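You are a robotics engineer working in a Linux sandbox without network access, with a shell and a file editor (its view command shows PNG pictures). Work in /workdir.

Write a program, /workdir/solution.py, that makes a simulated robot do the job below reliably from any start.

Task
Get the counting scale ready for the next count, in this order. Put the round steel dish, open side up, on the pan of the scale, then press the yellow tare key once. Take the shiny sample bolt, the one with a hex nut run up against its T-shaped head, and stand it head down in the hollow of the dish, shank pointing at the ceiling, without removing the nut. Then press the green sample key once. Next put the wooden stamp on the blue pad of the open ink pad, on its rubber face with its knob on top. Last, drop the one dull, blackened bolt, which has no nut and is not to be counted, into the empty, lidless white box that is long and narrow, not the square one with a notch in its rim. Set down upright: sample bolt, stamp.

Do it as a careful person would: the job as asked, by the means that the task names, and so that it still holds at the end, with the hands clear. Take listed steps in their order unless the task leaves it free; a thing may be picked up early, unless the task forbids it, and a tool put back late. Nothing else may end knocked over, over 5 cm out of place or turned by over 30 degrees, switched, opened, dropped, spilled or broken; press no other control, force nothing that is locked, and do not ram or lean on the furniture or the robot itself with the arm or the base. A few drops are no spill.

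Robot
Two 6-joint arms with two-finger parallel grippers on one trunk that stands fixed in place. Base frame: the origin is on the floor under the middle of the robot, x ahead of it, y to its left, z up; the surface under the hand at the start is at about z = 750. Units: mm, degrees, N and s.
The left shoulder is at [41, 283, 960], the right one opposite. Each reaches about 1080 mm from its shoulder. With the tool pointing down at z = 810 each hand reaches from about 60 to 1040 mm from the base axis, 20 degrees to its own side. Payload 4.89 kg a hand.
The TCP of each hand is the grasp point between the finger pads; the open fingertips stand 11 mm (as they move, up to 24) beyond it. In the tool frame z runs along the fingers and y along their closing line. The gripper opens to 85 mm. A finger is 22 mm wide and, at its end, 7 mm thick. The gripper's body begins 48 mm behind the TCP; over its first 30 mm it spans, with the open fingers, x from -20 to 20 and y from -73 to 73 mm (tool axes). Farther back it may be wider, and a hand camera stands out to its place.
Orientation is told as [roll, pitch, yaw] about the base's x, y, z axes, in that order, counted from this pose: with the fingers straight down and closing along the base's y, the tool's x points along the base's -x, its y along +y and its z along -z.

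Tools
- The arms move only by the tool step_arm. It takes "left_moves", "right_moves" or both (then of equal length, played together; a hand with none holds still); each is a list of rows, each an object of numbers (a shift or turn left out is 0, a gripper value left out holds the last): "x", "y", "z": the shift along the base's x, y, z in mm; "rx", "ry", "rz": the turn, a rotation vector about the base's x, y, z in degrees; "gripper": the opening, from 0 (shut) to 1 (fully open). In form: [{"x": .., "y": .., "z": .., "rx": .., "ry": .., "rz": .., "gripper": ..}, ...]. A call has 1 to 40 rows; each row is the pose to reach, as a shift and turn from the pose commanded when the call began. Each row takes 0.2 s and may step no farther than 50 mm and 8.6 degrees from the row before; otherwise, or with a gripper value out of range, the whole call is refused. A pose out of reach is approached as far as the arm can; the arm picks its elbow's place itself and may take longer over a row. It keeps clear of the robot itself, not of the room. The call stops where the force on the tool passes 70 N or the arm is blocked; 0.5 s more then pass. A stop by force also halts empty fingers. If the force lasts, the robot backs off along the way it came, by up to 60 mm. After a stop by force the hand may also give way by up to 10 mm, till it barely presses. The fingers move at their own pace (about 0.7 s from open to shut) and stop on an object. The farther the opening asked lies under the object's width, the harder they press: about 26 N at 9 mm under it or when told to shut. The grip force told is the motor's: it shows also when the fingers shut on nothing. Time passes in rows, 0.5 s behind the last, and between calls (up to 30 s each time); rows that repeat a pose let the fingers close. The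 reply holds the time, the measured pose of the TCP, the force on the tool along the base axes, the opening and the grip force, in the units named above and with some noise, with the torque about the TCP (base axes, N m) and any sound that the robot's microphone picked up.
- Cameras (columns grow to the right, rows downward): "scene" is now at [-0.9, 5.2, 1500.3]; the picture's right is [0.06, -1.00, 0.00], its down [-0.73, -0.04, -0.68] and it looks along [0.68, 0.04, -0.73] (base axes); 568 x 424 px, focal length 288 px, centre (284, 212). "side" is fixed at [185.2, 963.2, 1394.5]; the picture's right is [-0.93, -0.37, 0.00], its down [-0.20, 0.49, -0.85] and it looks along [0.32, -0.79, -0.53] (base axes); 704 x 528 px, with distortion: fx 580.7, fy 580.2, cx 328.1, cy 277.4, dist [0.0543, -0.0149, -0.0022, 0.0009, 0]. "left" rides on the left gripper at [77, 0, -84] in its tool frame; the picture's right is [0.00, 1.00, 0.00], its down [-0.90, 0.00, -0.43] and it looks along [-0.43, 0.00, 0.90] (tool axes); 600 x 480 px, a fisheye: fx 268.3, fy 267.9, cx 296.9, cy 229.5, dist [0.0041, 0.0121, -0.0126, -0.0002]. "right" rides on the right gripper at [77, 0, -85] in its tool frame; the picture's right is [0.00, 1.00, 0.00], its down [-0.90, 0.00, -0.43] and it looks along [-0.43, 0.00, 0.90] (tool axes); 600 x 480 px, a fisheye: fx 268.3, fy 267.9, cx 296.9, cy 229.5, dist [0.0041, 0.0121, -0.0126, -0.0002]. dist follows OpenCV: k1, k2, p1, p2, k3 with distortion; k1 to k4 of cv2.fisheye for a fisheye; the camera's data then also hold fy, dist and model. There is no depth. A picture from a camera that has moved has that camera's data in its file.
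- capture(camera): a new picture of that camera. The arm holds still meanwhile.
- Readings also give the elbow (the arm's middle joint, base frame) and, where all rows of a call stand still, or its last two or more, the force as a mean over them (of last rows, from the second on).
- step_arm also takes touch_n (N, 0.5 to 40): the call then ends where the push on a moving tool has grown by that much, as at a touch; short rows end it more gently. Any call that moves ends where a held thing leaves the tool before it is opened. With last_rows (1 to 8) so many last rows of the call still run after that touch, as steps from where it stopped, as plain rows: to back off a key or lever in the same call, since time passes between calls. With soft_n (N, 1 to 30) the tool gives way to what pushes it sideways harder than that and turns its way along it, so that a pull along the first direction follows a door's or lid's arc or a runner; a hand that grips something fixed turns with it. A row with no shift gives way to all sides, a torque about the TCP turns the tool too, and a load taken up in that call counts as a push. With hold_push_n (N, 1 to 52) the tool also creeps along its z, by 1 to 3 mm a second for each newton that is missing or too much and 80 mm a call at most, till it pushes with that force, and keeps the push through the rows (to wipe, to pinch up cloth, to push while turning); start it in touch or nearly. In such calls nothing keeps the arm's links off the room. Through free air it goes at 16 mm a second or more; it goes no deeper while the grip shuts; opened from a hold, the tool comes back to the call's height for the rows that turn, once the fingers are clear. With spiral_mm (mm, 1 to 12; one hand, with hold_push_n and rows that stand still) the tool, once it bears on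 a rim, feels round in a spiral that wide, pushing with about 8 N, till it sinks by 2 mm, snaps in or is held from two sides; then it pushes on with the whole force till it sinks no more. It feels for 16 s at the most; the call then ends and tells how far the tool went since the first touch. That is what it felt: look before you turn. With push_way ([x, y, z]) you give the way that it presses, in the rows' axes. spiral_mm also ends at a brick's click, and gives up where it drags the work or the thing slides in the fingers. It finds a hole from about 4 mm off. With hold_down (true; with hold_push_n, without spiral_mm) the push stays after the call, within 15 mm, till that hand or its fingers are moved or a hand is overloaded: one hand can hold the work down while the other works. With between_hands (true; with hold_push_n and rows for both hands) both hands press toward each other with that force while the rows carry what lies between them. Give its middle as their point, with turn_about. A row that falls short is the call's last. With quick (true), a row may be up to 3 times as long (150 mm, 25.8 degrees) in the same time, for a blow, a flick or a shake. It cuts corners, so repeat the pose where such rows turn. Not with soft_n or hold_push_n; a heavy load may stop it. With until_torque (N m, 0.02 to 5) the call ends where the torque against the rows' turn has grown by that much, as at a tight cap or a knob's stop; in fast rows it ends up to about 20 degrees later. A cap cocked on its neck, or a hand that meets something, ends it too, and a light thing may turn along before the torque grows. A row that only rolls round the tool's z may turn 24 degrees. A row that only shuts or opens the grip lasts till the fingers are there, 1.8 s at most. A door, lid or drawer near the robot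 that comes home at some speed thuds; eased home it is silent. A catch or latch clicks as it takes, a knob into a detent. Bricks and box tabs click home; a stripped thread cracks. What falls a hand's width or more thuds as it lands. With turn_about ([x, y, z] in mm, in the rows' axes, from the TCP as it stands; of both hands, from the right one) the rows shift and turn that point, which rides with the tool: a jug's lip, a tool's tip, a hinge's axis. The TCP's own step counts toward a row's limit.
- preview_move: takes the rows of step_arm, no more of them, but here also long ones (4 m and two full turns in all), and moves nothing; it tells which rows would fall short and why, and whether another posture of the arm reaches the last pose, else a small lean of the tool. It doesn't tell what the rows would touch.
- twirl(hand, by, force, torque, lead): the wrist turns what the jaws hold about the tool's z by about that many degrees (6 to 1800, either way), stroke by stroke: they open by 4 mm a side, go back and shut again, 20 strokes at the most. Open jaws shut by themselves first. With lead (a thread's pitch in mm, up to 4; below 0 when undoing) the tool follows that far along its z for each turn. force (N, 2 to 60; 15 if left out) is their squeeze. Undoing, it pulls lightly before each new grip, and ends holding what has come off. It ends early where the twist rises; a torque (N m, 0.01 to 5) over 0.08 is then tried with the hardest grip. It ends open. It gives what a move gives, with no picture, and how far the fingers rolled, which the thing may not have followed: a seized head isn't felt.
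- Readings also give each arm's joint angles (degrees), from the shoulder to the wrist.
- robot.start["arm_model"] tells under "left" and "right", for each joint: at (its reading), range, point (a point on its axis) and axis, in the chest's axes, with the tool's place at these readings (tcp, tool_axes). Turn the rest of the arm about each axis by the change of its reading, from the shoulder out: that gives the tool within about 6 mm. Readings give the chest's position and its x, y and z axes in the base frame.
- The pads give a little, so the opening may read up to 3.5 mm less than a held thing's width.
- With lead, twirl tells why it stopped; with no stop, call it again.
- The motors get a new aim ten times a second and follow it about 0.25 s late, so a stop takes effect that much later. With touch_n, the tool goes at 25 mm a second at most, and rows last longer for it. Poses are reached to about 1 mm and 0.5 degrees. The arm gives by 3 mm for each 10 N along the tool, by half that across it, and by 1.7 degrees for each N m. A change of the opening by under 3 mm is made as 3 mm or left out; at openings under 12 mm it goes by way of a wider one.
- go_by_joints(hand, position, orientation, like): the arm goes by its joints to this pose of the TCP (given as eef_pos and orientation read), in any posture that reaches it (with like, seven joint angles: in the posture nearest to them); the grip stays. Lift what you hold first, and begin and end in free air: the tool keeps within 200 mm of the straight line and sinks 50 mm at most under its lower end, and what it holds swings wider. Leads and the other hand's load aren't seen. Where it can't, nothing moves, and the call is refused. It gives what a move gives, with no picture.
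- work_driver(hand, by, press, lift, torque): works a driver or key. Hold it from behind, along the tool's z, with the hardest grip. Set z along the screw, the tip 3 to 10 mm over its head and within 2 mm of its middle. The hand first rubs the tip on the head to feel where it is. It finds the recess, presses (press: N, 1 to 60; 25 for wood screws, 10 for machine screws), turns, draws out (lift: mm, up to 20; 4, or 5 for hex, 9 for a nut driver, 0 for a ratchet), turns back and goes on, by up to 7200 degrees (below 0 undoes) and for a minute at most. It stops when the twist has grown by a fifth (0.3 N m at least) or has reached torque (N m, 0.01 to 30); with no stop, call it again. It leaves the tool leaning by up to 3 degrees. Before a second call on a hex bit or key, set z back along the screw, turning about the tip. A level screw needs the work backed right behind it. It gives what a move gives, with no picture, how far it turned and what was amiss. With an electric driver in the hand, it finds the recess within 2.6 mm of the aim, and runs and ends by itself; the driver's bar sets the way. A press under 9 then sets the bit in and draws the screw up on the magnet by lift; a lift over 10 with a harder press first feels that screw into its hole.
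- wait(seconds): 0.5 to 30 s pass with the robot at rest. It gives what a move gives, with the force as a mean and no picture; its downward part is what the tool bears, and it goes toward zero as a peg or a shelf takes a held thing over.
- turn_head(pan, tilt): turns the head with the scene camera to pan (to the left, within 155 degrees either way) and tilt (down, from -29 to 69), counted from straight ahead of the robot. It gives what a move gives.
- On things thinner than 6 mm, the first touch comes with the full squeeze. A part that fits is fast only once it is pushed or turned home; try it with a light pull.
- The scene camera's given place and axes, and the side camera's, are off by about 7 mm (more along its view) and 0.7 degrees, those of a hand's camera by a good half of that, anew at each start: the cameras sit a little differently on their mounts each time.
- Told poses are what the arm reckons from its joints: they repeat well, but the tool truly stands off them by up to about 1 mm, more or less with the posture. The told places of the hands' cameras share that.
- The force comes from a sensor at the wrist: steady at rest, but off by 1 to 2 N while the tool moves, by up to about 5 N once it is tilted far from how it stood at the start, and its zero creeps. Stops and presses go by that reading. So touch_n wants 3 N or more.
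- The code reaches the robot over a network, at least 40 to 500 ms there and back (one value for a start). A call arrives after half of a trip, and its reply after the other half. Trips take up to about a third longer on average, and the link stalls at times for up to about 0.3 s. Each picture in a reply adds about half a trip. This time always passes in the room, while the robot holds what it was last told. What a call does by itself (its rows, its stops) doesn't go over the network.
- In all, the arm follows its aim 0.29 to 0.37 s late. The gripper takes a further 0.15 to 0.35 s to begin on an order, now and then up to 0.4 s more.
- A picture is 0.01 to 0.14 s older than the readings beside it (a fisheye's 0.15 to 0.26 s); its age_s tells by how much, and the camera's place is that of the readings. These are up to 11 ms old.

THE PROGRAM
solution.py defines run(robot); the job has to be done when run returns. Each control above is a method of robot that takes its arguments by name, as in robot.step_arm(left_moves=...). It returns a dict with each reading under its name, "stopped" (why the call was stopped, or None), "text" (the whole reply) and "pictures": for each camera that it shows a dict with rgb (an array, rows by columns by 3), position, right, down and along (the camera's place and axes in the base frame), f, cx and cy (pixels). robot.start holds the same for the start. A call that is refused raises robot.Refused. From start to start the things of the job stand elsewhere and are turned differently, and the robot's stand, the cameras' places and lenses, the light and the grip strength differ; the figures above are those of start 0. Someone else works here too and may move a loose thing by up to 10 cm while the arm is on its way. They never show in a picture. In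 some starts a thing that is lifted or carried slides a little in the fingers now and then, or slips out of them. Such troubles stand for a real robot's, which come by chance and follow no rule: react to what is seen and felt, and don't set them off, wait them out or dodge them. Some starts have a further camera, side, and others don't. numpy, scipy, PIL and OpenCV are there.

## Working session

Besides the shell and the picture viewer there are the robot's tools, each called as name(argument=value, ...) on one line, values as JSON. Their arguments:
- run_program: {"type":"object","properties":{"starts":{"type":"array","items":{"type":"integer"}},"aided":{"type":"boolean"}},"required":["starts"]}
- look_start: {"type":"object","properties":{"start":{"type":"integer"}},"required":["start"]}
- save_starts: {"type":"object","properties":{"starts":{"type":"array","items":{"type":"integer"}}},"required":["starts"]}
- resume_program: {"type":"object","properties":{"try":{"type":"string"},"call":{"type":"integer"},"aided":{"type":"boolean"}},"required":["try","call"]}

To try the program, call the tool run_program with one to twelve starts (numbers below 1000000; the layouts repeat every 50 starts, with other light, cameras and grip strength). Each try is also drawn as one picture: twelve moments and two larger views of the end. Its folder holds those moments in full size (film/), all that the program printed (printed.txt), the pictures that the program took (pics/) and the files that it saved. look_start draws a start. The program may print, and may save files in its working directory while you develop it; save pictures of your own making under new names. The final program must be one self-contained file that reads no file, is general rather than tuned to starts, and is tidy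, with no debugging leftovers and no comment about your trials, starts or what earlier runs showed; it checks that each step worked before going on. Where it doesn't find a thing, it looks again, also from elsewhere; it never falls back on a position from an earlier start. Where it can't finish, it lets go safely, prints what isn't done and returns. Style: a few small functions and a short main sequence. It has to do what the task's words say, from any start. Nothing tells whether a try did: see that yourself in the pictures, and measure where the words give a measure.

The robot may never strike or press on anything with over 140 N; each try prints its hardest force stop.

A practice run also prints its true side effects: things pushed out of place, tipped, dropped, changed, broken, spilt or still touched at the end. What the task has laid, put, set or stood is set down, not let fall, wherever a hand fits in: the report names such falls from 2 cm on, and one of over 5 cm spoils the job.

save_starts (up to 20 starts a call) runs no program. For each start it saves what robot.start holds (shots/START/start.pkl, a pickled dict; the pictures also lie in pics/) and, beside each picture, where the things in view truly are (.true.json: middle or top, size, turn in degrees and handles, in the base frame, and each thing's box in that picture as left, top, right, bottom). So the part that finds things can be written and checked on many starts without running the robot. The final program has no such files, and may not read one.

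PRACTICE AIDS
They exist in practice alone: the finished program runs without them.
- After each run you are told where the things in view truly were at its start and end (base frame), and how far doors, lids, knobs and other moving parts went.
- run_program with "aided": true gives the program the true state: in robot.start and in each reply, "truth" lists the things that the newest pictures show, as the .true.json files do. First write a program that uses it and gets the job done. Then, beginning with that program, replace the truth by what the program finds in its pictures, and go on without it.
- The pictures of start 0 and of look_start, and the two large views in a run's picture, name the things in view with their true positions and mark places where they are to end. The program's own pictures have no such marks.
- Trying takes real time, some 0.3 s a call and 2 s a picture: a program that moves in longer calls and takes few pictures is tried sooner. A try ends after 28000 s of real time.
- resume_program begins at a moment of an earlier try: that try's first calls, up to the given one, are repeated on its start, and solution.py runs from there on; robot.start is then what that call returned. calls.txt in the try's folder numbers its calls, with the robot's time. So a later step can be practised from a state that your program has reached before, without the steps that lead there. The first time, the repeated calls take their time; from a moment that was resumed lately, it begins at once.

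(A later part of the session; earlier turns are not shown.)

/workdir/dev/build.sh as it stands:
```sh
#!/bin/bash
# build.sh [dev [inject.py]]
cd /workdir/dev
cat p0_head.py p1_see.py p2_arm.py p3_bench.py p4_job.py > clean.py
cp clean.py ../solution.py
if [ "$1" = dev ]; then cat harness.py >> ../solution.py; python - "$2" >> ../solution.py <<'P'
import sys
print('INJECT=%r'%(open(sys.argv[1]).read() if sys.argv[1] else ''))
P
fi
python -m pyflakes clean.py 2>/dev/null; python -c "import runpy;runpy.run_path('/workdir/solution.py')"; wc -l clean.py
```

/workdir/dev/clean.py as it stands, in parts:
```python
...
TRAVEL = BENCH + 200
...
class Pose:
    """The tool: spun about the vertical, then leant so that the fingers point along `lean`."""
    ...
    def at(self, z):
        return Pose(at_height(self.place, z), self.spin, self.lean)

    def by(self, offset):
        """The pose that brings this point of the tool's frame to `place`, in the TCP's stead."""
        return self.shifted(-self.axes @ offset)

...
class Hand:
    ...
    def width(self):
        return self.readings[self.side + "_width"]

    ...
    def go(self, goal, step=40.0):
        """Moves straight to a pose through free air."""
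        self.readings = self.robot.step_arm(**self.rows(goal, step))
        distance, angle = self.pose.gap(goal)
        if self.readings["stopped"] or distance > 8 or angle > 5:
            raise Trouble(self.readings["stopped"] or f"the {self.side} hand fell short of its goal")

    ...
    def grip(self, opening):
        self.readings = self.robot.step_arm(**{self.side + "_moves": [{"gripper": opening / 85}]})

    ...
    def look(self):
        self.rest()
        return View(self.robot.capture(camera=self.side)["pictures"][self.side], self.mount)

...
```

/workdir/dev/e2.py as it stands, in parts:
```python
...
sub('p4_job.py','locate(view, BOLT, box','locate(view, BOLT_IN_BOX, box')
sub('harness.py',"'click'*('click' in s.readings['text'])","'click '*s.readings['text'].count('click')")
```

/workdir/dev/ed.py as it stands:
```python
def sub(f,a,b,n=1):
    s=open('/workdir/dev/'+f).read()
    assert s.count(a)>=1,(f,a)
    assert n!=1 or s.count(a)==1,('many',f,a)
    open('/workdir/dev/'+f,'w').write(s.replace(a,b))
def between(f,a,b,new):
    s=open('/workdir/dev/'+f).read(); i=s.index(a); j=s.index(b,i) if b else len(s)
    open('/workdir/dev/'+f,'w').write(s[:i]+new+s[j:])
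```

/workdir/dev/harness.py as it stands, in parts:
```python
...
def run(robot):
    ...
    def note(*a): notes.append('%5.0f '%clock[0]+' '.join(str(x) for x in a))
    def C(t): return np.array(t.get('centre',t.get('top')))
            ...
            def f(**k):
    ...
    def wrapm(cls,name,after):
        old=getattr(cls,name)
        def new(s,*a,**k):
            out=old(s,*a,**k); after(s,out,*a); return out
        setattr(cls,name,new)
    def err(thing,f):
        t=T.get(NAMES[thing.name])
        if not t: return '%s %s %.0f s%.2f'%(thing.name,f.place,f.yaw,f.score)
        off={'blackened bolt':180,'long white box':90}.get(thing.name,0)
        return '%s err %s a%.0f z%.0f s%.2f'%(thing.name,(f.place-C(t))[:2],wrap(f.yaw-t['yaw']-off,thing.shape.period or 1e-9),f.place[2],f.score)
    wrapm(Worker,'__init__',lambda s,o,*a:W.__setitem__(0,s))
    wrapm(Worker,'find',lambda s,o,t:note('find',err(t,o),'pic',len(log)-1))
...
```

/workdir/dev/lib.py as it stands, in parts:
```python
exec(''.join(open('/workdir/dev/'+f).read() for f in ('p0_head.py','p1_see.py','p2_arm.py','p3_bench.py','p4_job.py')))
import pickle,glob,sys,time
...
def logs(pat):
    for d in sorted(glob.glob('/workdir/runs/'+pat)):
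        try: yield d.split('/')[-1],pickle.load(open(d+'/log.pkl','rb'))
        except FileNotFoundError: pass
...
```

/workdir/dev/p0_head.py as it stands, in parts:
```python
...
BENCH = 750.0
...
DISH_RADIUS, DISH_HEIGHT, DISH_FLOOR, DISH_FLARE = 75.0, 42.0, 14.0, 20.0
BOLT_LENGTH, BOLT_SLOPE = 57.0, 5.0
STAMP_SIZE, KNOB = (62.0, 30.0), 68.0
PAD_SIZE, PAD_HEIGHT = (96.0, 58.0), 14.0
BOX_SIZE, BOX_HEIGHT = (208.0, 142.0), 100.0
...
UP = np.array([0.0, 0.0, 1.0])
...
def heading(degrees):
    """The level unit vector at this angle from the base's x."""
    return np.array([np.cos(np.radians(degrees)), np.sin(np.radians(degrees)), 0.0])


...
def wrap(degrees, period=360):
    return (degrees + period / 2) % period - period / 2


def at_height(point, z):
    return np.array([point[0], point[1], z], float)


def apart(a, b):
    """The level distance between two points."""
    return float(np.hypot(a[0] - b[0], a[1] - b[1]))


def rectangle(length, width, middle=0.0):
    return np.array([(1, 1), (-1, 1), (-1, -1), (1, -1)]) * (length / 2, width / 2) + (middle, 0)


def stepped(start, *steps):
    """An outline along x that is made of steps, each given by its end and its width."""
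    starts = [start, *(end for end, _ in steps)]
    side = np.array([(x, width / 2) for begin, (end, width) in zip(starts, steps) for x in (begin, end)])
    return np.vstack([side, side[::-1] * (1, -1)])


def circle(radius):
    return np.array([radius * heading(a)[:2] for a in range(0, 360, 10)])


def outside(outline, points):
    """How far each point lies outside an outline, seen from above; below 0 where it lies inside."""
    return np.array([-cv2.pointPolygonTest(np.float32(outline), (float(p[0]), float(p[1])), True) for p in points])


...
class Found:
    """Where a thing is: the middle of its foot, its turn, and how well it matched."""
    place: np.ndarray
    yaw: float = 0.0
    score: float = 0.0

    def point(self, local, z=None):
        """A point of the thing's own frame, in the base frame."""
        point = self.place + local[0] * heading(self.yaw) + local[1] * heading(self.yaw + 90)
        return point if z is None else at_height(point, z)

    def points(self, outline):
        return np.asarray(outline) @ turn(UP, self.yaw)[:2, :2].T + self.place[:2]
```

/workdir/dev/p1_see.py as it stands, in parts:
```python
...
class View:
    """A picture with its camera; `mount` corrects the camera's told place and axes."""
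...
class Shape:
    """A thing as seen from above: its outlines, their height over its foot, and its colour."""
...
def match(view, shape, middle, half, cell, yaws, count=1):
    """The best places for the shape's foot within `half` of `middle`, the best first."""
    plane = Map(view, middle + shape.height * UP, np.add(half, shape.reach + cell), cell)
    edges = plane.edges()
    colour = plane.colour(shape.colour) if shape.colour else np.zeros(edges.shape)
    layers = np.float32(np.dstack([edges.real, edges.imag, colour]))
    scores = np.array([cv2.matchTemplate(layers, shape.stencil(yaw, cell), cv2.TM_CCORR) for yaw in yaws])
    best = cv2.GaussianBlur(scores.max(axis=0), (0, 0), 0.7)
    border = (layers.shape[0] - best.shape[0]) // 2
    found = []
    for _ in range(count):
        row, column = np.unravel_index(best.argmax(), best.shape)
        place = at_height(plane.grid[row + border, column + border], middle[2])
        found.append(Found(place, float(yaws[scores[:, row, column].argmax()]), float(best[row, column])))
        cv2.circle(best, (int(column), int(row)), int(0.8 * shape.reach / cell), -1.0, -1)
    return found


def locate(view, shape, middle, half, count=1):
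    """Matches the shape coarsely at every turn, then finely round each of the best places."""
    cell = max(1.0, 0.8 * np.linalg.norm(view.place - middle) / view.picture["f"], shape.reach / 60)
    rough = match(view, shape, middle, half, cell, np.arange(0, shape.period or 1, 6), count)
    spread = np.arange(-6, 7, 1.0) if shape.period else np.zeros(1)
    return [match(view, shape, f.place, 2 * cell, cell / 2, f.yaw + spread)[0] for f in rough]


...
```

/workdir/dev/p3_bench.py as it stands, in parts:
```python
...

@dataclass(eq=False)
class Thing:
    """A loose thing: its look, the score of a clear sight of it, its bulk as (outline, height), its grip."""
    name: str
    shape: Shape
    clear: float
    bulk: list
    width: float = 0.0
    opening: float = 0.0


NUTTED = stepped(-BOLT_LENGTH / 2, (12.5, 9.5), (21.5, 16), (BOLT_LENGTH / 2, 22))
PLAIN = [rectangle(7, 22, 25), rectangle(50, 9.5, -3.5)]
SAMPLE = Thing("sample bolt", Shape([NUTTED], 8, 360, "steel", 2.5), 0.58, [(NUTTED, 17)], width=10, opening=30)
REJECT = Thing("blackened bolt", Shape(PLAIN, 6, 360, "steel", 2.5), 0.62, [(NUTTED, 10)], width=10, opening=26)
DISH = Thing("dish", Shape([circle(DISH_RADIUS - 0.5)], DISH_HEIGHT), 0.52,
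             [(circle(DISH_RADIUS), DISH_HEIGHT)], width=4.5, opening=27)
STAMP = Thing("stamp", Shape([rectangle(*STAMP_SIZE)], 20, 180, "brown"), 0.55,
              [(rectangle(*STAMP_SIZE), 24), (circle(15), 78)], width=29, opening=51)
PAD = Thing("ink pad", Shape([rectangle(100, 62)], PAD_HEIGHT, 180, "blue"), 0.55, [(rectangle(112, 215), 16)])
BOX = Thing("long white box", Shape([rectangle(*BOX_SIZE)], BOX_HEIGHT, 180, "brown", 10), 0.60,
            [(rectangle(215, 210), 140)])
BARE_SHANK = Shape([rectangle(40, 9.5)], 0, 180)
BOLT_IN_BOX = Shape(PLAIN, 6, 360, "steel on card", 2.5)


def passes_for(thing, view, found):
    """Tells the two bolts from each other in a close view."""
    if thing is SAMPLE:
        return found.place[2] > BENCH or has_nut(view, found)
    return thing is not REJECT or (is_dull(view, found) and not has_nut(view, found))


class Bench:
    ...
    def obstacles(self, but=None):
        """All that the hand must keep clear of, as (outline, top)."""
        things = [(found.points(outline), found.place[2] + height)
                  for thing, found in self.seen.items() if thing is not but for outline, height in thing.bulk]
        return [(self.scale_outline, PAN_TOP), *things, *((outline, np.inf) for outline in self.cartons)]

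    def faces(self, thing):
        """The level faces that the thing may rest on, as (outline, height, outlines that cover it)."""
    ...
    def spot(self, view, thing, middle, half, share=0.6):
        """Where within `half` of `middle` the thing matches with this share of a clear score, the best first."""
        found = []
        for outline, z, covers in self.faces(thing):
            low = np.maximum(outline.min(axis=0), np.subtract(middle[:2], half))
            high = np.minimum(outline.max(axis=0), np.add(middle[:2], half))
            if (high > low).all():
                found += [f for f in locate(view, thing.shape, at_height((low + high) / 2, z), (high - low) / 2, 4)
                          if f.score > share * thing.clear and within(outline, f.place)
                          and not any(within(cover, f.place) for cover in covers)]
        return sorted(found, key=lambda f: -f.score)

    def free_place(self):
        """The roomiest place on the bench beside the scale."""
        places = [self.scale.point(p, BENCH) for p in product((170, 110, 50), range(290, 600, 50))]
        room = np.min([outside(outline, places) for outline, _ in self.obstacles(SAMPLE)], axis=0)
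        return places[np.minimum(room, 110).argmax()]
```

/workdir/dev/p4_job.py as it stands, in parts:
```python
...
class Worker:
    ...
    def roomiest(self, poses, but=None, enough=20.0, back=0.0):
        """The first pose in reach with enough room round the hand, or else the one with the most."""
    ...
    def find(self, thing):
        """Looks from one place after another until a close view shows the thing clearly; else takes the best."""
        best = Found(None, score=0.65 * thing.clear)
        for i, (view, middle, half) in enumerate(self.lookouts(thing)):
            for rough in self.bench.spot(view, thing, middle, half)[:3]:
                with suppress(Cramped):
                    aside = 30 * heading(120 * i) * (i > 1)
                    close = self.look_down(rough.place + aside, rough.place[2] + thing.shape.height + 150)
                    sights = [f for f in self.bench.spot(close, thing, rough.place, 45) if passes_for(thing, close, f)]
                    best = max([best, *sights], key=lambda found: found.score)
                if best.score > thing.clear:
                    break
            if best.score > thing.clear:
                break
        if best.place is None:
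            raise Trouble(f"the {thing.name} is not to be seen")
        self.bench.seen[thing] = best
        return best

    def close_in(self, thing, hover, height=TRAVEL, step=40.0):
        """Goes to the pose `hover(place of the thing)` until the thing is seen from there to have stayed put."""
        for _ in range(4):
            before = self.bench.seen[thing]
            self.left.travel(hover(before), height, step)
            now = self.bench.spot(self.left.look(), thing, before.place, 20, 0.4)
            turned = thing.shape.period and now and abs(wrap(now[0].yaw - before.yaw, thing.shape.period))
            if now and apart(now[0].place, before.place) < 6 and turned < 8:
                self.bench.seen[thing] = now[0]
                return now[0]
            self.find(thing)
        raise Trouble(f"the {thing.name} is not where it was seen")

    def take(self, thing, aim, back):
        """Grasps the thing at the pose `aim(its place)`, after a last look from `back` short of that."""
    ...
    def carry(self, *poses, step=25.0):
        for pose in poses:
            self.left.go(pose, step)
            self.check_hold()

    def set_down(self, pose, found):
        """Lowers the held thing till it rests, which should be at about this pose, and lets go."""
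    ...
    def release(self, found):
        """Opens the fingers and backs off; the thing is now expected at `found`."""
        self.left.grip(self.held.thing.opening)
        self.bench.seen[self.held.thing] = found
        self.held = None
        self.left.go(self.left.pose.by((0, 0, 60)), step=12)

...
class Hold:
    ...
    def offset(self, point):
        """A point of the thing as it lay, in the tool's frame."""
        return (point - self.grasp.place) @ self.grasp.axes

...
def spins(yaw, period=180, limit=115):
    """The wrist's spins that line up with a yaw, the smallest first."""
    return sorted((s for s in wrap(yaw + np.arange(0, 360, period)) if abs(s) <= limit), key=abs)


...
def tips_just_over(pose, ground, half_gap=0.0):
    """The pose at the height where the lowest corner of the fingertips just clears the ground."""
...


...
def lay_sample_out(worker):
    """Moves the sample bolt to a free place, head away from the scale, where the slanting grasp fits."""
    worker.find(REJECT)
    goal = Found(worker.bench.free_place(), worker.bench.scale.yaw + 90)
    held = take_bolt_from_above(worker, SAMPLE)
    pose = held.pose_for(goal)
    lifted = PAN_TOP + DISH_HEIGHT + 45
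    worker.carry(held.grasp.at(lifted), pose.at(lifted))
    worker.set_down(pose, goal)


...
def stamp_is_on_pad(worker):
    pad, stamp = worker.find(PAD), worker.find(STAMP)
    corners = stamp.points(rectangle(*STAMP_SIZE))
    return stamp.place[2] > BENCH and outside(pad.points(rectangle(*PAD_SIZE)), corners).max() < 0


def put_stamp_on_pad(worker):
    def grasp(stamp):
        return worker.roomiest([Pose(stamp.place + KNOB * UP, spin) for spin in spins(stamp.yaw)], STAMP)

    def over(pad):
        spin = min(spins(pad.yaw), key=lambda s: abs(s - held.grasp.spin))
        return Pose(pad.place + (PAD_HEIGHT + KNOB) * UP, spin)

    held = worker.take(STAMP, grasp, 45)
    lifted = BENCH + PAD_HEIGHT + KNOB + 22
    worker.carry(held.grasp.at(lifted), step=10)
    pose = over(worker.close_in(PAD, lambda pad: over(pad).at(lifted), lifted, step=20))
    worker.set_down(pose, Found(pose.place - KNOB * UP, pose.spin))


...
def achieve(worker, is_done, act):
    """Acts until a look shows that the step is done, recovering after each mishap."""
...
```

View /workdir/dev/m0.png

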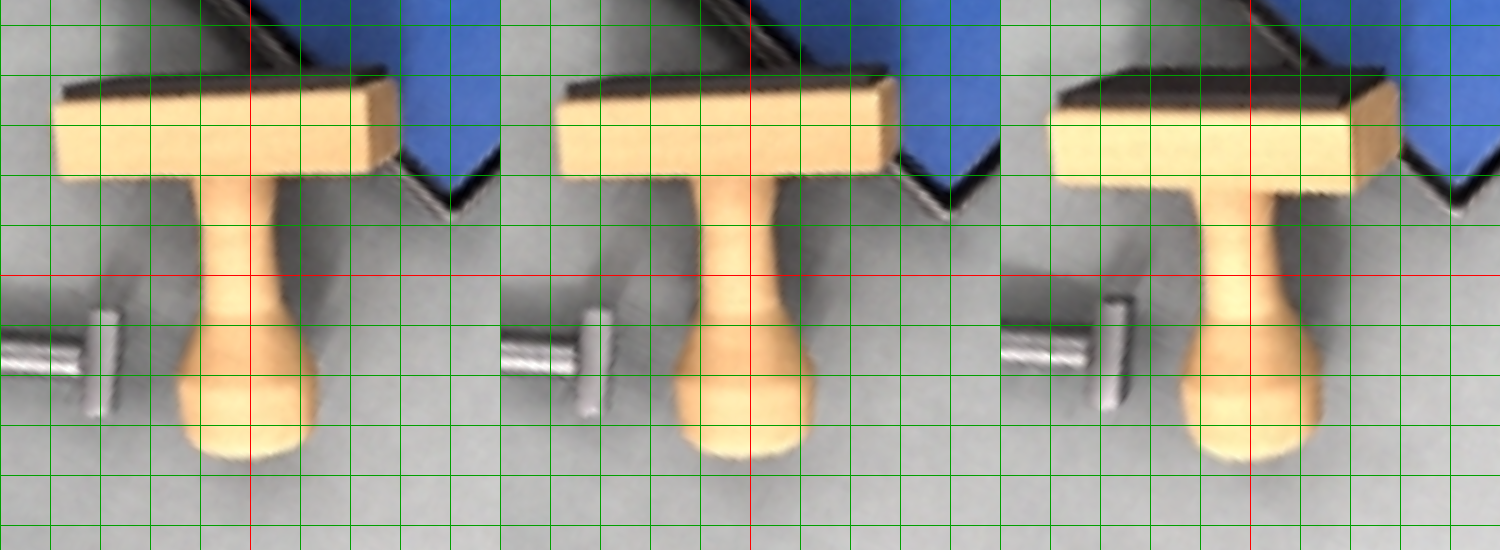

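```bash
cd /workdir/dev; mkdir -p bak; cp p?_*.py bak/; cat > e1.py <<'E'
from ed import *
sub('p0_head.py','''def stepped(start, *steps):
    """An outline along x that is made of steps, each given by its end and its width."""
    starts = [start, *(end for end, _ in steps)]
    side = np.array([(x, width / 2) for begin, (end, width) in zip(starts, steps) for x in (begin, end)])
    return np.vstack([side, side[::-1] * (1, -1)])
''','''def mirrored(*side):
    """An outline that is the same on both sides of x, given by the corners of one side."""
    return np.vstack([side, np.multiply(side[::-1], (1, -1))])
''')
sub('p0_head.py','''    """Where a thing is: the middle of its foot, its turn, and how well it matched."""
    place: np.ndarray
    yaw: float = 0.0
    score: float = 0.0
''','''    """Where a thing is: the middle of its foot, its turn, and how well it matched which shape."""
    place: np.ndarray
    yaw: float = 0.0
    score: float = 0.0
    shape: object = None
''')
sub('p0_head.py','STAMP_SIZE, KNOB = (62.0, 30.0), 68.0','STAMP_SIZE, STAMP_HEIGHT, KNOB = (62.0, 30.0), 78.0, 68.0')
sub('p1_see.py','float(best[row, column])))','float(best[row, column]), shape))')
between('p3_bench.py','@dataclass(eq=False)','def passes_for','''@dataclass(eq=False)
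class Thing:
    """A loose thing: its looks, the score of a clear sight of it, its bulk as (outline, height), its grip."""
    name: str
    shapes: list
    clear: float
    bulk: list
    width: float = 0.0
    opening: float = 0.0


NUTTED = mirrored((-28.5, 4.75), (12.5, 4.75), (12.5, 8), (21.5, 8), (21.5, 11), (28.5, 11))
PLAIN = [rectangle(7, 22, 25), rectangle(50, 9.5, -3.5)]
BARE_SHANK = Shape([rectangle(40, 9.5)], 0, 180)
BOLT_IN_BOX = Shape(PLAIN, 6, 360, "steel on card", 2.5)
FALLEN_STAMP = Shape([mirrored((-38, 5), (-32, 12), (-21, 14), (-8, 7.5), (20, 7.5), (20, 31), (36, 31))],
                     22, 360, "brown", 4)

SAMPLE = Thing("sample bolt", [Shape([NUTTED], 8, 360, "steel", 2.5)], 0.58, [(NUTTED, 17)], width=10, opening=30)
REJECT = Thing("blackened bolt", [Shape(PLAIN, 6, 360, "steel", 2.5)], 0.62, [(NUTTED, 10)], width=10, opening=26)
DISH = Thing("dish", [Shape([circle(DISH_RADIUS - 0.5)], DISH_HEIGHT)], 0.52,
             [(circle(DISH_RADIUS), DISH_HEIGHT)], width=4.5, opening=27)
STAMP = Thing("stamp", [Shape([rectangle(*STAMP_SIZE)], 20, 180, "brown"), FALLEN_STAMP], 0.55,
              [(rectangle(*STAMP_SIZE), 24), (circle(15), STAMP_HEIGHT)], width=29, opening=51)
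PAD = Thing("ink pad", [Shape([rectangle(100, 62)], PAD_HEIGHT, 180, "blue")], 0.55, [(rectangle(112, 215), 16)])
BOX = Thing("long white box", [Shape([rectangle(*BOX_SIZE)], BOX_HEIGHT, 180, "brown", 10)], 0.60,
            [(rectangle(215, 210), 140)])


''')
sub('p3_bench.py','for outline, z, covers in self.faces(thing):','for shape, (outline, z, covers) in product(thing.shapes, self.faces(thing)):')
sub('p3_bench.py','locate(view, thing.shape,','locate(view, shape,')
between('p3_bench.py','    def free_place(self):',None,'''    def free_places(self, thing):
        """Places for the thing on the bench beside the scale, the roomiest first."""
        places = np.array([self.scale.point(p, BENCH) for p in product((170, 110, 50), range(290, 700, 50))])
        room = np.min([outside(outline, places) for outline, _ in self.obstacles(thing)], axis=0)
        return places[np.argsort(-np.minimum(room, 110), kind="stable")[:6]]
''')
sub('p4_job.py','rough.place[2] + thing.shape.height + 150','rough.place[2] + rough.shape.height + 150')
sub('p4_job.py','''            now = self.bench.spot(self.left.look(), thing, before.place, 20, 0.4)
            turned = thing.shape.period and now and abs(wrap(now[0].yaw - before.yaw, thing.shape.period))
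            if now and apart(now[0].place, before.place) < 6 and turned < 8:
                self.bench.seen[thing] = now[0]
                return now[0]
''','''            now = locate(self.left.look(), before.shape, before.place, 20)[0]
            turned = wrap(now.yaw - before.yaw, before.shape.period or 360)
            if now.score > 0.4 * thing.clear and apart(now.place, before.place) < 6 and abs(turned) < 8:
                self.bench.seen[thing] = now
                return now
''')
sub('p4_job.py','worker.bench.free_place()','worker.bench.free_places(SAMPLE)[0]')
sub('p4_job.py','''    return stamp.place[2] > BENCH and outside(pad.points(rectangle(*PAD_SIZE)), corners).max() < 0

''','''    inside = outside(pad.points(rectangle(*PAD_SIZE)), corners).max() < 0
    return inside and stamp.place[2] > BENCH and stamp.shape is not FALLEN_STAMP


def stand_stamp_up(worker):
    """Takes the fallen stamp by its knob with a slanting hand, and sets it on its face at a free place."""
    def aim(stamp):
        poses = [Pose(stamp.point((-22, 0)), spin, lean * heading(stamp.yaw)).by((0, 0, 12))
                 for lean in (40, 30) for spin in spins(stamp.yaw)]
        return worker.roomiest([tips_just_over(pose, stamp.place[2] + 2) for pose in poses], STAMP, 8, 80)

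    held = worker.take(STAMP, aim, 80)
    face = held.offset(held.lay.point((STAMP_HEIGHT / 2, 0)) + STAMP_SIZE[1] / 2 * UP)
    lean = held.grasp.lean - 90 * heading(held.lay.yaw)
    lifted = BENCH + 130
    worker.carry(held.grasp.at(lifted), step=12)
    pose = worker.roomiest([Pose(p, held.grasp.spin, lean).by(face) for p in worker.bench.free_places(STAMP)], STAMP)
    worker.carry(pose.at(lifted))
    worker.set_down(pose, Found(pose.place + pose.axes @ face))

''')
sub('p4_job.py','''    held = worker.take(STAMP, grasp, 45)
''','''    if worker.bench.seen[STAMP].shape is FALLEN_STAMP:
        return stand_stamp_up(worker)
    held = worker.take(STAMP, grasp, 45)
''')
sub('harness.py','thing.shape.period','f.shape.period')
sub('harness.py',"""f.place[2],f.score)
    wrapm(Worker,'__init__'""","""f.place[2],f.score)+' FALLEN'*(f.shape is FALLEN_STAMP)
    wrapm(Worker,'__init__'""")
E
python e1.py; cat > t1.py <<'E'
from lib import *
for run,log in logs('018*'):
    for i,(nm,p,m,T) in enumerate(log):
        if nm.startswith('look_down/find') and 'rubber stamp' in T:
            c=C(T,'rubber stamp'); v=View(p,m)
            if apart(v.place,c)>50 or (run.endswith('165') and i>64): continue
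            z=764 if c[2]>798 else 750
            o=[locate(v,s,at_height(c,z),45)[0] for s in STAMP.shapes]
            print(run,i,T['rubber stamp']['tilt'],z,'%.2f %.2f'%(o[0].score,o[1].score),o[1].place-c,o[1].yaw)
E
python t1.py
```

```text
018_start124 2 0 750 0.91 0.34 [ -4.   -7.5 -39. ] 18.0
018_start124 27 0 750 0.91 0.34 [ -4.   -8.5 -39. ] 13.0
018_start124 31 0 764 0.89 0.37 [ -2.5   8.5 -39. ] 102.0
018_start124 33 0 764 0.90 0.37 [ -3.5   8.5 -39. ] 103.0
018_start155 2 0 750 0.86 0.35 [ -2.5 -10.  -39. ] 4.0
018_start155 27 0 750 0.86 0.35 [ -4.5  -9.  -39. ] 4.0
018_start155 31 0 764 0.84 0.32 [ 12.   -7.5 -39. ] 356.0
018_start155 33 0 764 0.83 0.32 [ -3.5  -6.5 -39. ] 356.0
018_start156 2 0 750 0.91 0.34 [ -9.    1.5 -39. ] 296.0
018_start156 24 0 750 0.84 0.36 [ -2.  -8. -39.] 131.0
018_start156 28 0 764 0.54 0.25 [-11.5  -2.  -39. ] 140.0
018_start156 30 0 764 0.61 0.27 [-12.   -1.5 -39. ] 139.0
018_start164 2 0 750 0.80 0.37 [ -9.  -2. -39.] 76.0
018_start164 24 0 750 0.74 0.35 [ -9.  -2. -39.] 76.0
018_start164 28 0 764 0.74 0.35 [ -3.   -8.5 -39. ] 294.0
018_start164 30 0 764 0.59 0.30 [ -3.   -9.5 -39. ] 294.0
018_start165 2 0 750 0.89 0.34 [ -4.    3.5 -39. ] 277.0
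018_start165 24 0 750 0.83 0.36 [ -1.  -8. -39.] 105.0
018_start165 30 102 750 0.45 0.86 [  0.5  -2.  -19. ] 209.0
018_start165 33 102 750 0.46 0.81 [  2.5  -1.  -19. ] 208.0
018_start165 38 102 750 0.42 0.62 [  2.5  -1.  -19. ] 208.0
018_start165 39 102 750 0.42 0.87 [  1.   -2.5 -19. ] 210.0
018_start165 43 102 750 0.49 0.67 [  1.5  -1.  -19. ] 210.0
018_start165 45 102 750 0.44 0.81 [  2.  -1. -19.] 209.0
018_start165 49 102 750 0.46 0.85 [  1.   -1.5 -19. ] 209.0
018_start165 52 102 750 0.46 0.81 [  2.5  -1.  -19. ] 208.0
018_start165 56 102 750 0.46 0.76 [  3.  -1. -19.] 208.0
018_start165 59 102 750 0.53 0.77 [  2.  -1. -19.] 210.0
018_start165 61 102 750 0.44 0.72 [  2.  -1. -19.] 208.0
018_start166 2 0 750 0.91 0.33 [  9.   -1.5 -39. ] 250.0
018_start166 24 0 750 0.91 0.33 [  9.5   1.  -39. ] 246.0
018_start166 28 0 764 0.87 0.38 [  2.5 -10.  -39. ] 280.0
018_start166 30 0 764 0.88 0.38 [  2.5 -10.5 -39. ] 280.0
018_start167 2 0 750 0.89 0.36 [ -4.    7.5 -39. ] 100.0
018_start167 24 0 750 0.88 0.36 [ -5.    6.5 -39. ] 103.0
018_start167 28 0 764 0.86 0.33 [ -6.  -2. -39.] 62.0
018_start167 30 0 764 0.84 0.34 [ -6.5  -1.5 -39. ] 63.0
018_start168 2 0 750 0.89 0.32 [  7.    4.5 -39. ] 158.0
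018_start168 24 0 750 0.87 0.32 [  7.   5. -39.] 159.0
018_start168 28 0 764 0.56 0.27 [-11. -12. -39.] 269.0
018_start168 30 0 764 0.55 0.24 [-10.5 -10.5 -39. ] 268.0
018_start169 2 0 750 0.84 0.36 [ -9.    3.5 -39. ] 42.0
018_start169 24 0 750 0.88 0.34 [ -8.5   3.  -39. ] 43.0
018_start169 30 0 750 0.87 0.33 [ -8.   4. -39.] 36.0
018_start169 34 0 764 0.87 0.35 [ -8.   3. -39.] 165.0
018_start169 36 0 764 0.84 0.34 [ -9.    1.5 -39. ] 163.0
018_start170 2 0 750 0.87 0.37 [ -2.5  -8.  -39. ] 293.0
018_start170 24 0 750 0.82 0.39 [ -9.   3. -39.] 292.0
018_start170 28 0 764 0.85 0.38 [  1.  -11.5 -39. ] 298.0
018_start170 30 0 764 0.87 0.36 [  1.  -11.5 -39. ] 298.0
018_start170 36 0 764 0.85 0.35 [  2.5  -7.  -39. ] 298.0
018_start170 38 0 764 0.84 0.33 [ -1.5   8.5 -39. ] 118.0
```

```bash
cd /workdir/dev; cat > inj_stamp.py <<'E'
rng=np.random.default_rng(int(abs(robot.start['left_eef_pos'][0])*10))
def topple(worker):
    for k in range(3):
        st=worker.find(STAMP); pad=worker.find(PAD); worker.find(REJECT)
        held=worker.take(STAMP,lambda s:Pose(s.place+KNOB*UP,spins(s.yaw)[0]),45)
        worker.carry(held.grasp.at(BENCH+120))
        p=pad.place+rng.uniform(0,110)*heading(rng.uniform(0,360)); p[0]=np.clip(p[0],370,540)
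        sp=rng.uniform(-90,90); pose=Pose(at_height(p,BENCH+92),sp,45*heading(sp+rng.choice([90,-90])))
        try: worker.carry(pose.at(BENCH+120),pose)
        except Trouble: pass
        worker.release(Found(at_height(p,BENCH))); worker.left.go(worker.left.pose.at(TRAVEL))
        note('=== TOPPLED',T['rubber stamp'])
        ok=achieve(worker,stamp_is_on_pad,put_stamp_on_pad)
        note('=== RESULT',ok,T['rubber stamp'])
    worker.done.add('x')
g['STEPS'][1:]=[('x',lambda w:'x' in w.done,topple)]
E
./build.sh dev inj_stamp.py
```

```text
1022 clean.py
```

run_program(starts=[171,172,173,174], aided=true)

```text
start 171: the program ran to its end; ended at 199 s after 139 calls; force stops 0; side effects: none; picture: runs/019_start171/film.png
truly, at the start (base frame, mm): steel parts dish middle [401.0, -4.0, 771.0], turned 171.0 degrees; scale pan top [435.0, -300.0, 812.0], turned -90.0 degrees; tare key middle [321.0, -324.0, 789.0], slid to -0.0 (shut 0.0, open 2.0); sample bolt middle [520.0, -48.0, 757.0], turned 90.0 degrees; dish top [401.0, -4.0, 764.0], turned 171.0 degrees; sample key middle [321.0, -350.0, 789.0], slid to -0.0 (shut 0.0, open 2.0); rubber stamp middle [557.0, 57.0, 789.0], turned -60.0 degrees; ink pad top [377.0, 234.0, 764.0], turned 11.0 degrees; blackened t-bolt middle [338.0, 117.0, 755.0], turned -2.0 degrees; oblong lidless box middle [987.0, 176.0, 800.0], turned -139.0 degrees; shipping carton near flap middle [742.0, -240.0, 1113.0], turned to -0.0 degrees (shut 0.0, open 150.0); shipping carton right flap middle [858.0, -374.0, 1119.0], turned to -0.0 degrees (shut 0.0, open 150.0); scale pan middle [435.0, -300.0, 808.0], turned -90.0 degrees; counting scale middle [405.0, -300.0, 777.0], turned -90.0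 degrees; shipping carton left flap middle [915.0, -199.0, 1119.0], turned to -0.0 degrees (shut 0.0, open 150.0); ink pad middle [370.0, 270.0, 758.0], turned 11.0 degrees
truly, at the end (base frame, mm): steel parts dish middle [401.0, -4.0, 771.0], turned 171.0 degrees; scale pan top [435.0, -300.0, 812.0], turned -90.0 degrees; tare key middle [321.0, -324.0, 789.0], slid to -0.0 (shut 0.0, open 2.0); sample bolt middle [520.0, -48.0, 757.0], turned 90.0 degrees; dish top [401.0, -4.0, 764.0], turned 171.0 degrees; sample key middle [321.0, -350.0, 789.0], slid to -0.0 (shut 0.0, open 2.0); rubber stamp middle [379.0, 303.0, 793.0], turned 28.0 degrees; ink pad top [377.0, 234.0, 764.0], turned 11.0 degrees; blackened t-bolt middle [338.0, 117.0, 755.0], turned -2.0 degrees; oblong lidless box middle [987.0, 176.0, 800.0], turned -139.0 degrees; reject bin middle [410.0, -690.0, 812.0], turned -90.0 degrees; bore gauge middle [350.0, -500.0, 778.0], turned -90.0 degrees; part-filled box left dust flap middle [426.0, -839.0, 865.0], turned to 120.0 degrees (shut 0.0, open 120.0); power key middle [321.0, -403.0, 789.0], slid to -0.0 (shut 0.0, open 2.0); clear key middle [321.0, -377.0, 789.0], slid to -0.0 (shut 0.0, open 2.0); scale pan middle [435.0, -300.0, 808.0], turned -90.0 degrees
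truly, parts that move: tare key slides from 0 (shut) to 2 (open) mm: -0 at the start, -0 to -0 on the way, -0 at the end; sample key slides from 0 (shut) to 2 (open) mm: -0 at the start, -0 to -0 on the way, -0 at the end; shipping carton near flap turns from 0 (shut) to 150 (open) degrees: -0 at the start, -0 to -0 on the way, -0 at the end; shipping carton right flap turns from 0 (shut) to 150 (open) degrees: -0 at the start, -0 to -0 on the way, -0 at the end; shipping carton left flap turns from 0 (shut) to 150 (open) degrees: -0 at the start, -0 to -0 on the way, -0 at the end; clear key slides from 0 (shut) to 2 (open) mm: -0 at the start, -0 to -0 on the way, -0 at the end; power key slides from 0 (shut) to 2 (open) mm: -0 at the start, -0 to -0 on the way, -0 at the end; part-filled box left dust flap turns from 0 (shut) to 120 (open) degrees: 120 at the start, 120 to 120 on the way, 120 at the end
Trouble: the left hand fell short of its goal
Trouble: the left hand fell short of its goal
Trouble: the left hand fell short of its goal
Trouble: the left hand fell short of its goal
Trouble: the left hand fell short of its goal
Trouble: the left hand fell short of its goal
Trouble: the left hand fell short of its goal
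Not done: x

start 172: the program ran to its end; ended at 726 s after 411 calls; force stops 0; side effects: stamp tipped; stamp was dropped, not set down; rubber stamp was let fall 5 cm into its place; picture: runs/019_start172/film.png
truly, at the start (base frame, mm): steel parts dish middle [441.0, 56.0, 771.0], turned 3.0 degrees; scale pan top [485.0, -200.0, 812.0], turned -90.0 degrees; tare key middle [371.0, -224.0, 789.0], slid to -0.0 (shut 0.0, open 2.0); sample bolt middle [570.0, 52.0, 757.0], turned 90.0 degrees; dish top [441.0, 56.0, 764.0], turned 3.0 degrees; sample key middle [371.0, -250.0, 789.0], slid to -0.0 (shut 0.0, open 2.0); rubber stamp middle [478.0, 211.0, 789.0], turned 38.0 degrees; ink pad top [465.0, 429.0, 764.0], turned 131.0 degrees; blackened t-bolt middle [565.0, 197.0, 755.0], turned -165.0 degrees; oblong lidless box middle [1037.0, 276.0, 800.0], turned -139.0 degrees; shipping carton near flap middle [792.0, -140.0, 1113.0], turned to -0.0 degrees (shut 0.0, open 150.0); scale pan middle [485.0, -200.0, 808.0], turned -90.0 degrees; counting scale middle [455.0, -200.0, 777.0], turned -90.0 degrees; shipping carton right flap middle [908.0, -274.0, 1119.0], turned to -0.0 degrees (shut 0.0, open 150.0); free end of the plastic sheet middle [804.0, 339.0, 752.0], its own corners [[659.0, 712.0, 750.0], [757.0, 133.0, 751.0], [1031.0, 84.0, 750.0], [798.0, 692.0, 751.0]], 100% lying open; t-bolt middle [823.0, 378.0, 755.0], turned 70.0 degrees
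truly, at the end (base frame, mm): steel parts dish middle [441.0, 56.0, 771.0], turned 3.0 degrees; scale pan top [485.0, -200.0, 812.0], turned -90.0 degrees; tare key middle [371.0, -224.0, 789.0], slid to -0.0 (shut 0.0, open 2.0); sample bolt middle [570.0, 52.0, 757.0], turned 90.0 degrees; dish top [441.0, 56.0, 764.0], turned 3.0 degrees; sample key middle [371.0, -250.0, 789.0], slid to -0.0 (shut 0.0, open 2.0); rubber stamp middle [533.0, 575.0, 765.0], turned -57.0 degrees; ink pad top [465.0, 428.0, 764.0], turned 131.0 degrees; blackened t-bolt middle [565.0, 197.0, 755.0], turned -165.0 degrees; oblong lidless box middle [1037.0, 276.0, 800.0], turned -139.0 degrees; ink pad middle [437.0, 405.0, 758.0], turned 131.0 degrees; part-filled box left dust flap middle [476.0, -739.0, 865.0], turned to 120.0 degrees (shut 0.0, open 120.0); reject bin middle [460.0, -590.0, 812.0], turned -90.0 degrees; part-filled box lid middle [623.0, -813.0, 948.0], turned to 112.0 degrees (shut 0.0, open 112.0); t-bolt middle [823.0, 485.0, 755.0], turned 82.0 degrees; t-bolt middle [829.0, 612.0, 764.0], turned 80.0 degrees
truly, parts that move: tare key slides from 0 (shut) to 2 (open) mm: -0 at the start, -0 to -0 on the way, -0 at the end; sample key slides from 0 (shut) to 2 (open) mm: -0 at the start, -0 to -0 on the way, -0 at the end; shipping carton near flap turns from 0 (shut) to 150 (open) degrees: -0 at the start, -0 to -0 on the way, -0 at the end; shipping carton right flap turns from 0 (shut) to 150 (open) degrees: -0 at the start, -0 to -0 on the way, -0 at the end; part-filled box left dust flap turns from 0 (shut) to 120 (open) degrees: 120 at the start, 120 to 120 on the way, 120 at the end; part-filled box lid turns from 0 (shut) to 112 (open) degrees: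 112 at the start, 112 to 112 on the way, 112 at the end; power key slides from 0 (shut) to 2 (open) mm: -0 at the start, -0 to -0 on the way, -0 at the end; clear key slides from 0 (shut) to 2 (open) mm: -0 at the start, -0 to -0 on the way, -0 at the end
Trouble: the stamp did not come to rest where it should
Trouble: the stamp did not come to rest where it should
Trouble: the left hand fell short of its goal
Trouble: the left hand fell short of its goal
Trouble: the left hand fell short of its goal
Trouble: the left hand fell short of its goal
Trouble: the left hand fell short of its goal
Trouble: the left hand fell short of its goal
Trouble: the left hand fell short of its goal
Not done: x

start 173: the program ran to its end; ended at 697 s after 482 calls; force stops 0; side effects: none; picture: runs/019_start173/film.png
truly, at the start (base frame, mm): steel parts dish middle [433.0, -4.0, 771.0], turned 136.0 degrees; scale pan top [485.0, -250.0, 812.0], turned -90.0 degrees; tare key middle [371.0, -274.0, 789.0], slid to -0.0 (shut 0.0, open 2.0); sample bolt middle [570.0, 2.0, 757.0], turned 90.0 degrees; dish top [433.0, -4.0, 764.0], turned 136.0 degrees; sample key middle [371.0, -300.0, 789.0], slid to -0.0 (shut 0.0, open 2.0); rubber stamp middle [361.0, 206.0, 789.0], turned 34.0 degrees; ink pad top [399.0, 401.0, 764.0], turned 169.0 degrees; blackened t-bolt middle [436.0, 213.0, 755.0], turned -100.0 degrees; oblong lidless box middle [1037.0, 226.0, 800.0], turned -139.0 degrees; shipping carton near flap middle [792.0, -190.0, 1113.0], turned to -0.0 degrees (shut 0.0, open 150.0); scale pan middle [485.0, -250.0, 808.0], turned -90.0 degrees; counting scale middle [455.0, -250.0, 777.0], turned -90.0 degrees; shipping carton right flap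 middle [908.0, -324.0, 1119.0], turned to -0.0 degrees (shut 0.0, open 150.0); clear key middle [371.0, -327.0, 789.0], slid to -0.0 (shut 0.0, open 2.0); power key middle [371.0, -353.0, 789.0], slid to -0.0 (shut 0.0, open 2.0)
truly, at the end (base frame, mm): steel parts dish middle [433.0, -4.0, 771.0], turned 136.0 degrees; scale pan top [485.0, -250.0, 812.0], turned -90.0 degrees; tare key middle [371.0, -274.0, 789.0], slid to -0.0 (shut 0.0, open 2.0); sample bolt middle [570.0, 2.0, 757.0], turned 90.0 degrees; dish top [433.0, -4.0, 764.0], turned 136.0 degrees; sample key middle [371.0, -300.0, 789.0], slid to -0.0 (shut 0.0, open 2.0); rubber stamp middle [397.0, 403.0, 803.0], turned -11.0 degrees; ink pad top [399.0, 402.0, 764.0], turned 169.0 degrees; blackened t-bolt middle [436.0, 213.0, 755.0], turned -100.0 degrees; oblong lidless box middle [1037.0, 226.0, 800.0], turned -139.0 degrees; part-filled box left dust flap middle [476.0, -789.0, 865.0], turned to 120.0 degrees (shut 0.0, open 120.0); reject bin middle [460.0, -640.0, 812.0], turned -90.0 degrees; bore gauge middle [400.0, -450.0, 778.0], turned -90.0 degrees; part-filled box lid middle [623.0, -863.0, 948.0], turned to 112.0 degrees (shut 0.0, open 112.0); power key middle [371.0, -353.0, 789.0], slid to -0.0 (shut 0.0, open 2.0); clear key middle [371.0, -327.0, 789.0], slid to -0.0 (shut 0.0, open 2.0)
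truly, parts that move: tare key slides from 0 (shut) to 2 (open) mm: -0 at the start, -0 to -0 on the way, -0 at the end; sample key slides from 0 (shut) to 2 (open) mm: -0 at the start, -0 to -0 on the way, -0 at the end; shipping carton near flap turns from 0 (shut) to 150 (open) degrees: -0 at the start, -0 to -0 on the way, -0 at the end; shipping carton right flap turns from 0 (shut) to 150 (open) degrees: -0 at the start, -0 to -0 on the way, -0 at the end; clear key slides from 0 (shut) to 2 (open) mm: -0 at the start, -0 to -0 on the way, -0 at the end; power key slides from 0 (shut) to 2 (open) mm: -0 at the start, -0 to -0 on the way, -0 at the end; part-filled box left dust flap turns from 0 (shut) to 120 (open) degrees: 120 at the start, 120 to 120 on the way, 120 at the end; part-filled box lid turns from 0 (shut) to 112 (open) degrees: 112 at the start, 112 to 112 on the way, 112 at the end
All steps are done.

start 174: the program ran to its end; ended at 651 s after 524 calls; force stops 0; side effects: stamp tipped; rubber stamp was let fall 4 cm into its place; picture: runs/019_start174/film.png
truly, at the start (base frame, mm): steel parts dish middle [380.0, -12.0, 771.0], turned 95.0 degrees; scale pan top [435.0, -250.0, 812.0], turned -90.0 degrees; tare key middle [321.0, -274.0, 789.0], slid to -0.0 (shut 0.0, open 2.0); sample bolt middle [520.0, 2.0, 757.0], turned 90.0 degrees; dish top [380.0, -12.0, 764.0], turned 95.0 degrees; sample key middle [321.0, -300.0, 789.0], slid to -0.0 (shut 0.0, open 2.0); rubber stamp middle [534.0, 386.0, 789.0], turned 26.0 degrees; ink pad top [310.0, 288.0, 764.0], turned -78.0 degrees; blackened t-bolt middle [306.0, 198.0, 755.0], turned 167.0 degrees; oblong lidless box middle [987.0, 226.0, 800.0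], turned -139.0 degrees; shipping carton near flap middle [742.0, -190.0, 1113.0], turned to -0.0 degrees (shut 0.0, open 150.0); shipping carton right flap middle [858.0, -324.0, 1119.0], turned to -0.0 degrees (shut 0.0, open 150.0); scale pan middle [435.0, -250.0, 808.0], turned -90.0 degrees; shipping carton left flap middle [915.0, -149.0, 1119.0], turned to -0.0 degrees (shut 0.0, open 150.0); shipping carton middle [886.0, -237.0, 933.0], turned -108.0 degrees; counting scale middle [405.0, -250.0, 777.0], turned -90.0 degrees
truly, at the end (base frame, mm): steel parts dish middle [380.0, -12.0, 771.0], turned 95.0 degrees; scale pan top [435.0, -250.0, 812.0], turned -90.0 degrees; tare key middle [321.0, -274.0, 789.0], slid to -0.0 (shut 0.0, open 2.0); sample bolt middle [520.0, 2.0, 757.0], turned 90.0 degrees; dish top [380.0, -12.0, 764.0], turned 95.0 degrees; sample key middle [321.0, -300.0, 789.0], slid to -0.0 (shut 0.0, open 2.0); rubber stamp middle [303.0, 444.0, 773.0], turned -59.0 degrees; ink pad top [309.0, 288.0, 764.0], turned -78.0 degrees; blackened t-bolt middle [306.0, 198.0, 755.0], turned 167.0 degrees; oblong lidless box middle [987.0, 226.0, 800.0], turned -139.0 degrees; part-filled box left dust flap middle [426.0, -789.0, 865.0], turned to 120.0 degrees (shut 0.0, open 120.0); reject bin middle [410.0, -640.0, 812.0], turned -90.0 degrees; part-filled box lid middle [573.0, -863.0, 948.0], turned to 112.0 degrees (shut 0.0, open 112.0); bore gauge middle [350.0, -450.0, 778.0], turned -90.0 degrees; power key middle [321.0, -353.0, 789.0], slid to -0.0 (shut 0.0, open 2.0); clear key middle [321.0, -327.0, 789.0], slid to -0.0 (shut 0.0, open 2.0)
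truly, parts that move: tare key slides from 0 (shut) to 2 (open) mm: -0 at the start, -0 to -0 on the way, -0 at the end; sample key slides from 0 (shut) to 2 (open) mm: -0 at the start, -0 to -0 on the way, -0 at the end; shipping carton near flap turns from 0 (shut) to 150 (open) degrees: -0 at the start, -0 to -0 on the way, -0 at the end; shipping carton right flap turns from 0 (shut) to 150 (open) degrees: -0 at the start, -0 to -0 on the way, -0 at the end; shipping carton left flap turns from 0 (shut) to 150 (open) degrees: -0 at the start, -0 to -0 on the way, -0 at the end; clear key slides from 0 (shut) to 2 (open) mm: -0 at the start, -0 to -0 on the way, -0 at the end; power key slides from 0 (shut) to 2 (open) mm: -0 at the start, -0 to -0 on the way, -0 at the end; part-filled box left dust flap turns from 0 (shut) to 120 (open) degrees: 120 at the start, 120 to 120 on the way, 120 at the end
Trouble: the hand has no room or no reach there
Trouble: the hand has no room or no reach there
Trouble: the hand has no room or no reach there
Trouble: the hand has no room or no reach there
Trouble: the hand has no room or no reach there
Trouble: the hand has no room or no reach there
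Trouble: the hand has no room or no reach there
All steps are done.
```

```bash
cd /workdir/runs; head -24 019_start171/notes.txt | cut -c1-250; echo; grep -v "feel\|hover\|ink pad err" 019_start172/notes.txt | cut -c1-200 | head -50
```

```text
   41 cal right [ 2.8 -1.5 -4.9 -0.1 -0.2  0. ]
   73 cal left [-1.9  6.3 -8.5 -0.3 -0.2 -0.1]
   87 find stamp err [-1.7 -0.7] a0 z750 s0.92 pic 2
   97 find stamp err [-1.7 -0.7] a0 z750 s0.91 pic 4
  110 find ink pad err [-2.3 -0.4] a0 z750 s0.98 pic 6
  131 find blackened bolt err [-3.2 -0.3] a0 z750 s0.77 pic 9
  141 hover stamp err [-1.2 -0.7] a0 z750 s0.73 spin -60 pic 10
  147 feel left False [ 0.5 -0.   0. ] 
  149 took stamp 28.5
  160 PRINT Trouble: the left hand fell short of its goal
  165 PRINT Trouble: the left hand fell short of its goal
  170 PRINT Trouble: the left hand fell short of its goal
  175 PRINT Trouble: the left hand fell short of its goal
  180 PRINT Trouble: the left hand fell short of its goal
  185 PRINT Trouble: the left hand fell short of its goal
  190 PRINT Trouble: the left hand fell short of its goal
  194 PRINT Not done: x
  199 cpu 19

   48 cal right [-3.5  0.4 -0.8 -0.4  0.  -0.2]
   85 cal left [ 0.4  1.   0.9 -0.4  0.4 -0.3]
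   99 find stamp err [0.3 0.7] a0 z750 s0.90 pic 2
  112 find stamp err [0.3 0.2] a0 z750 s0.90 pic 4
  151 find blackened bolt err [0.6 0.8] a-2 z750 s0.69 pic 9
  171 took stamp 28.3
  185 === TOPPLED {'name': 'rubber stamp', 'centre': [432.0, 425.0, 805.0], 'size': [62.0, 30.0, 78.0], 'yaw': -63.0, 'tilt': 5, 'foot_top_z': [764.0, 845.0]}
  212 find stamp err [-2.1 -1.4] a0 z750 s0.79 pic 14
  235 took stamp 27.9
  251 PRINT Trouble: the stamp did not come to rest where it should
  295 find stamp err [-1.7 -0.9] a0 z750 s0.79 pic 20
  318 took stamp 27.9
  334 PRINT Trouble: the stamp did not come to rest where it should
  378 find stamp err [-2.1 -0.8] a0 z764 s0.86 pic 26
  401 took stamp 28.3
  444 find stamp err [0.8 0.6] a0 z764 s0.84 pic 32
  444 === RESULT True {'name': 'rubber stamp', 'centre': [463.0, 429.0, 803.0], 'size': [62.0, 30.0, 78.0], 'yaw': -48.0, 'tilt': 0, 'foot_top_z': [764.0, 842.0]}
  460 find stamp err [0.8 0.1] a0 z764 s0.84 pic 34
  487 find blackened bolt err [0.6 0.7] a-2 z750 s0.69 pic 38
  507 took stamp 28.3
  518 === TOPPLED {'name': 'rubber stamp', 'centre': [440.0, 436.0, 804.0], 'size': [62.0, 30.0, 78.0], 'yaw': -60.0, 'tilt': 5, 'foot_top_z': [764.0, 845.0]}
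  547 find stamp err [-1.3 -0.6] a0 z764 s0.85 pic 43
  569 took stamp 28.3
  612 find stamp err [0.4 0.2] a0 z764 s0.85 pic 49
  612 === RESULT True {'name': 'rubber stamp', 'centre': [462.0, 430.0, 803.0], 'size': [62.0, 30.0, 78.0], 'yaw': -49.0, 'tilt': 0, 'foot_top_z': [764.0, 842.0]}
  628 find stamp err [0.9 0.2] a0 z764 s0.85 pic 51
  655 find blackened bolt err [0.6 0.7] a1 z750 s0.67 pic 55
  674 took stamp 28.3
  683 PRINT Trouble: the left hand fell short of its goal
  689 PRINT Trouble: the left hand fell short of its goal
  695 PRINT Trouble: the left hand fell short of its goal
  702 PRINT Trouble: the left hand fell short of its goal
  708 PRINT Trouble: the left hand fell short of its goal
  714 PRINT Trouble: the left hand fell short of its goal
  720 PRINT Trouble: the left hand fell short of its goal
  725 PRINT Not done: x
  726 cpu 106
```

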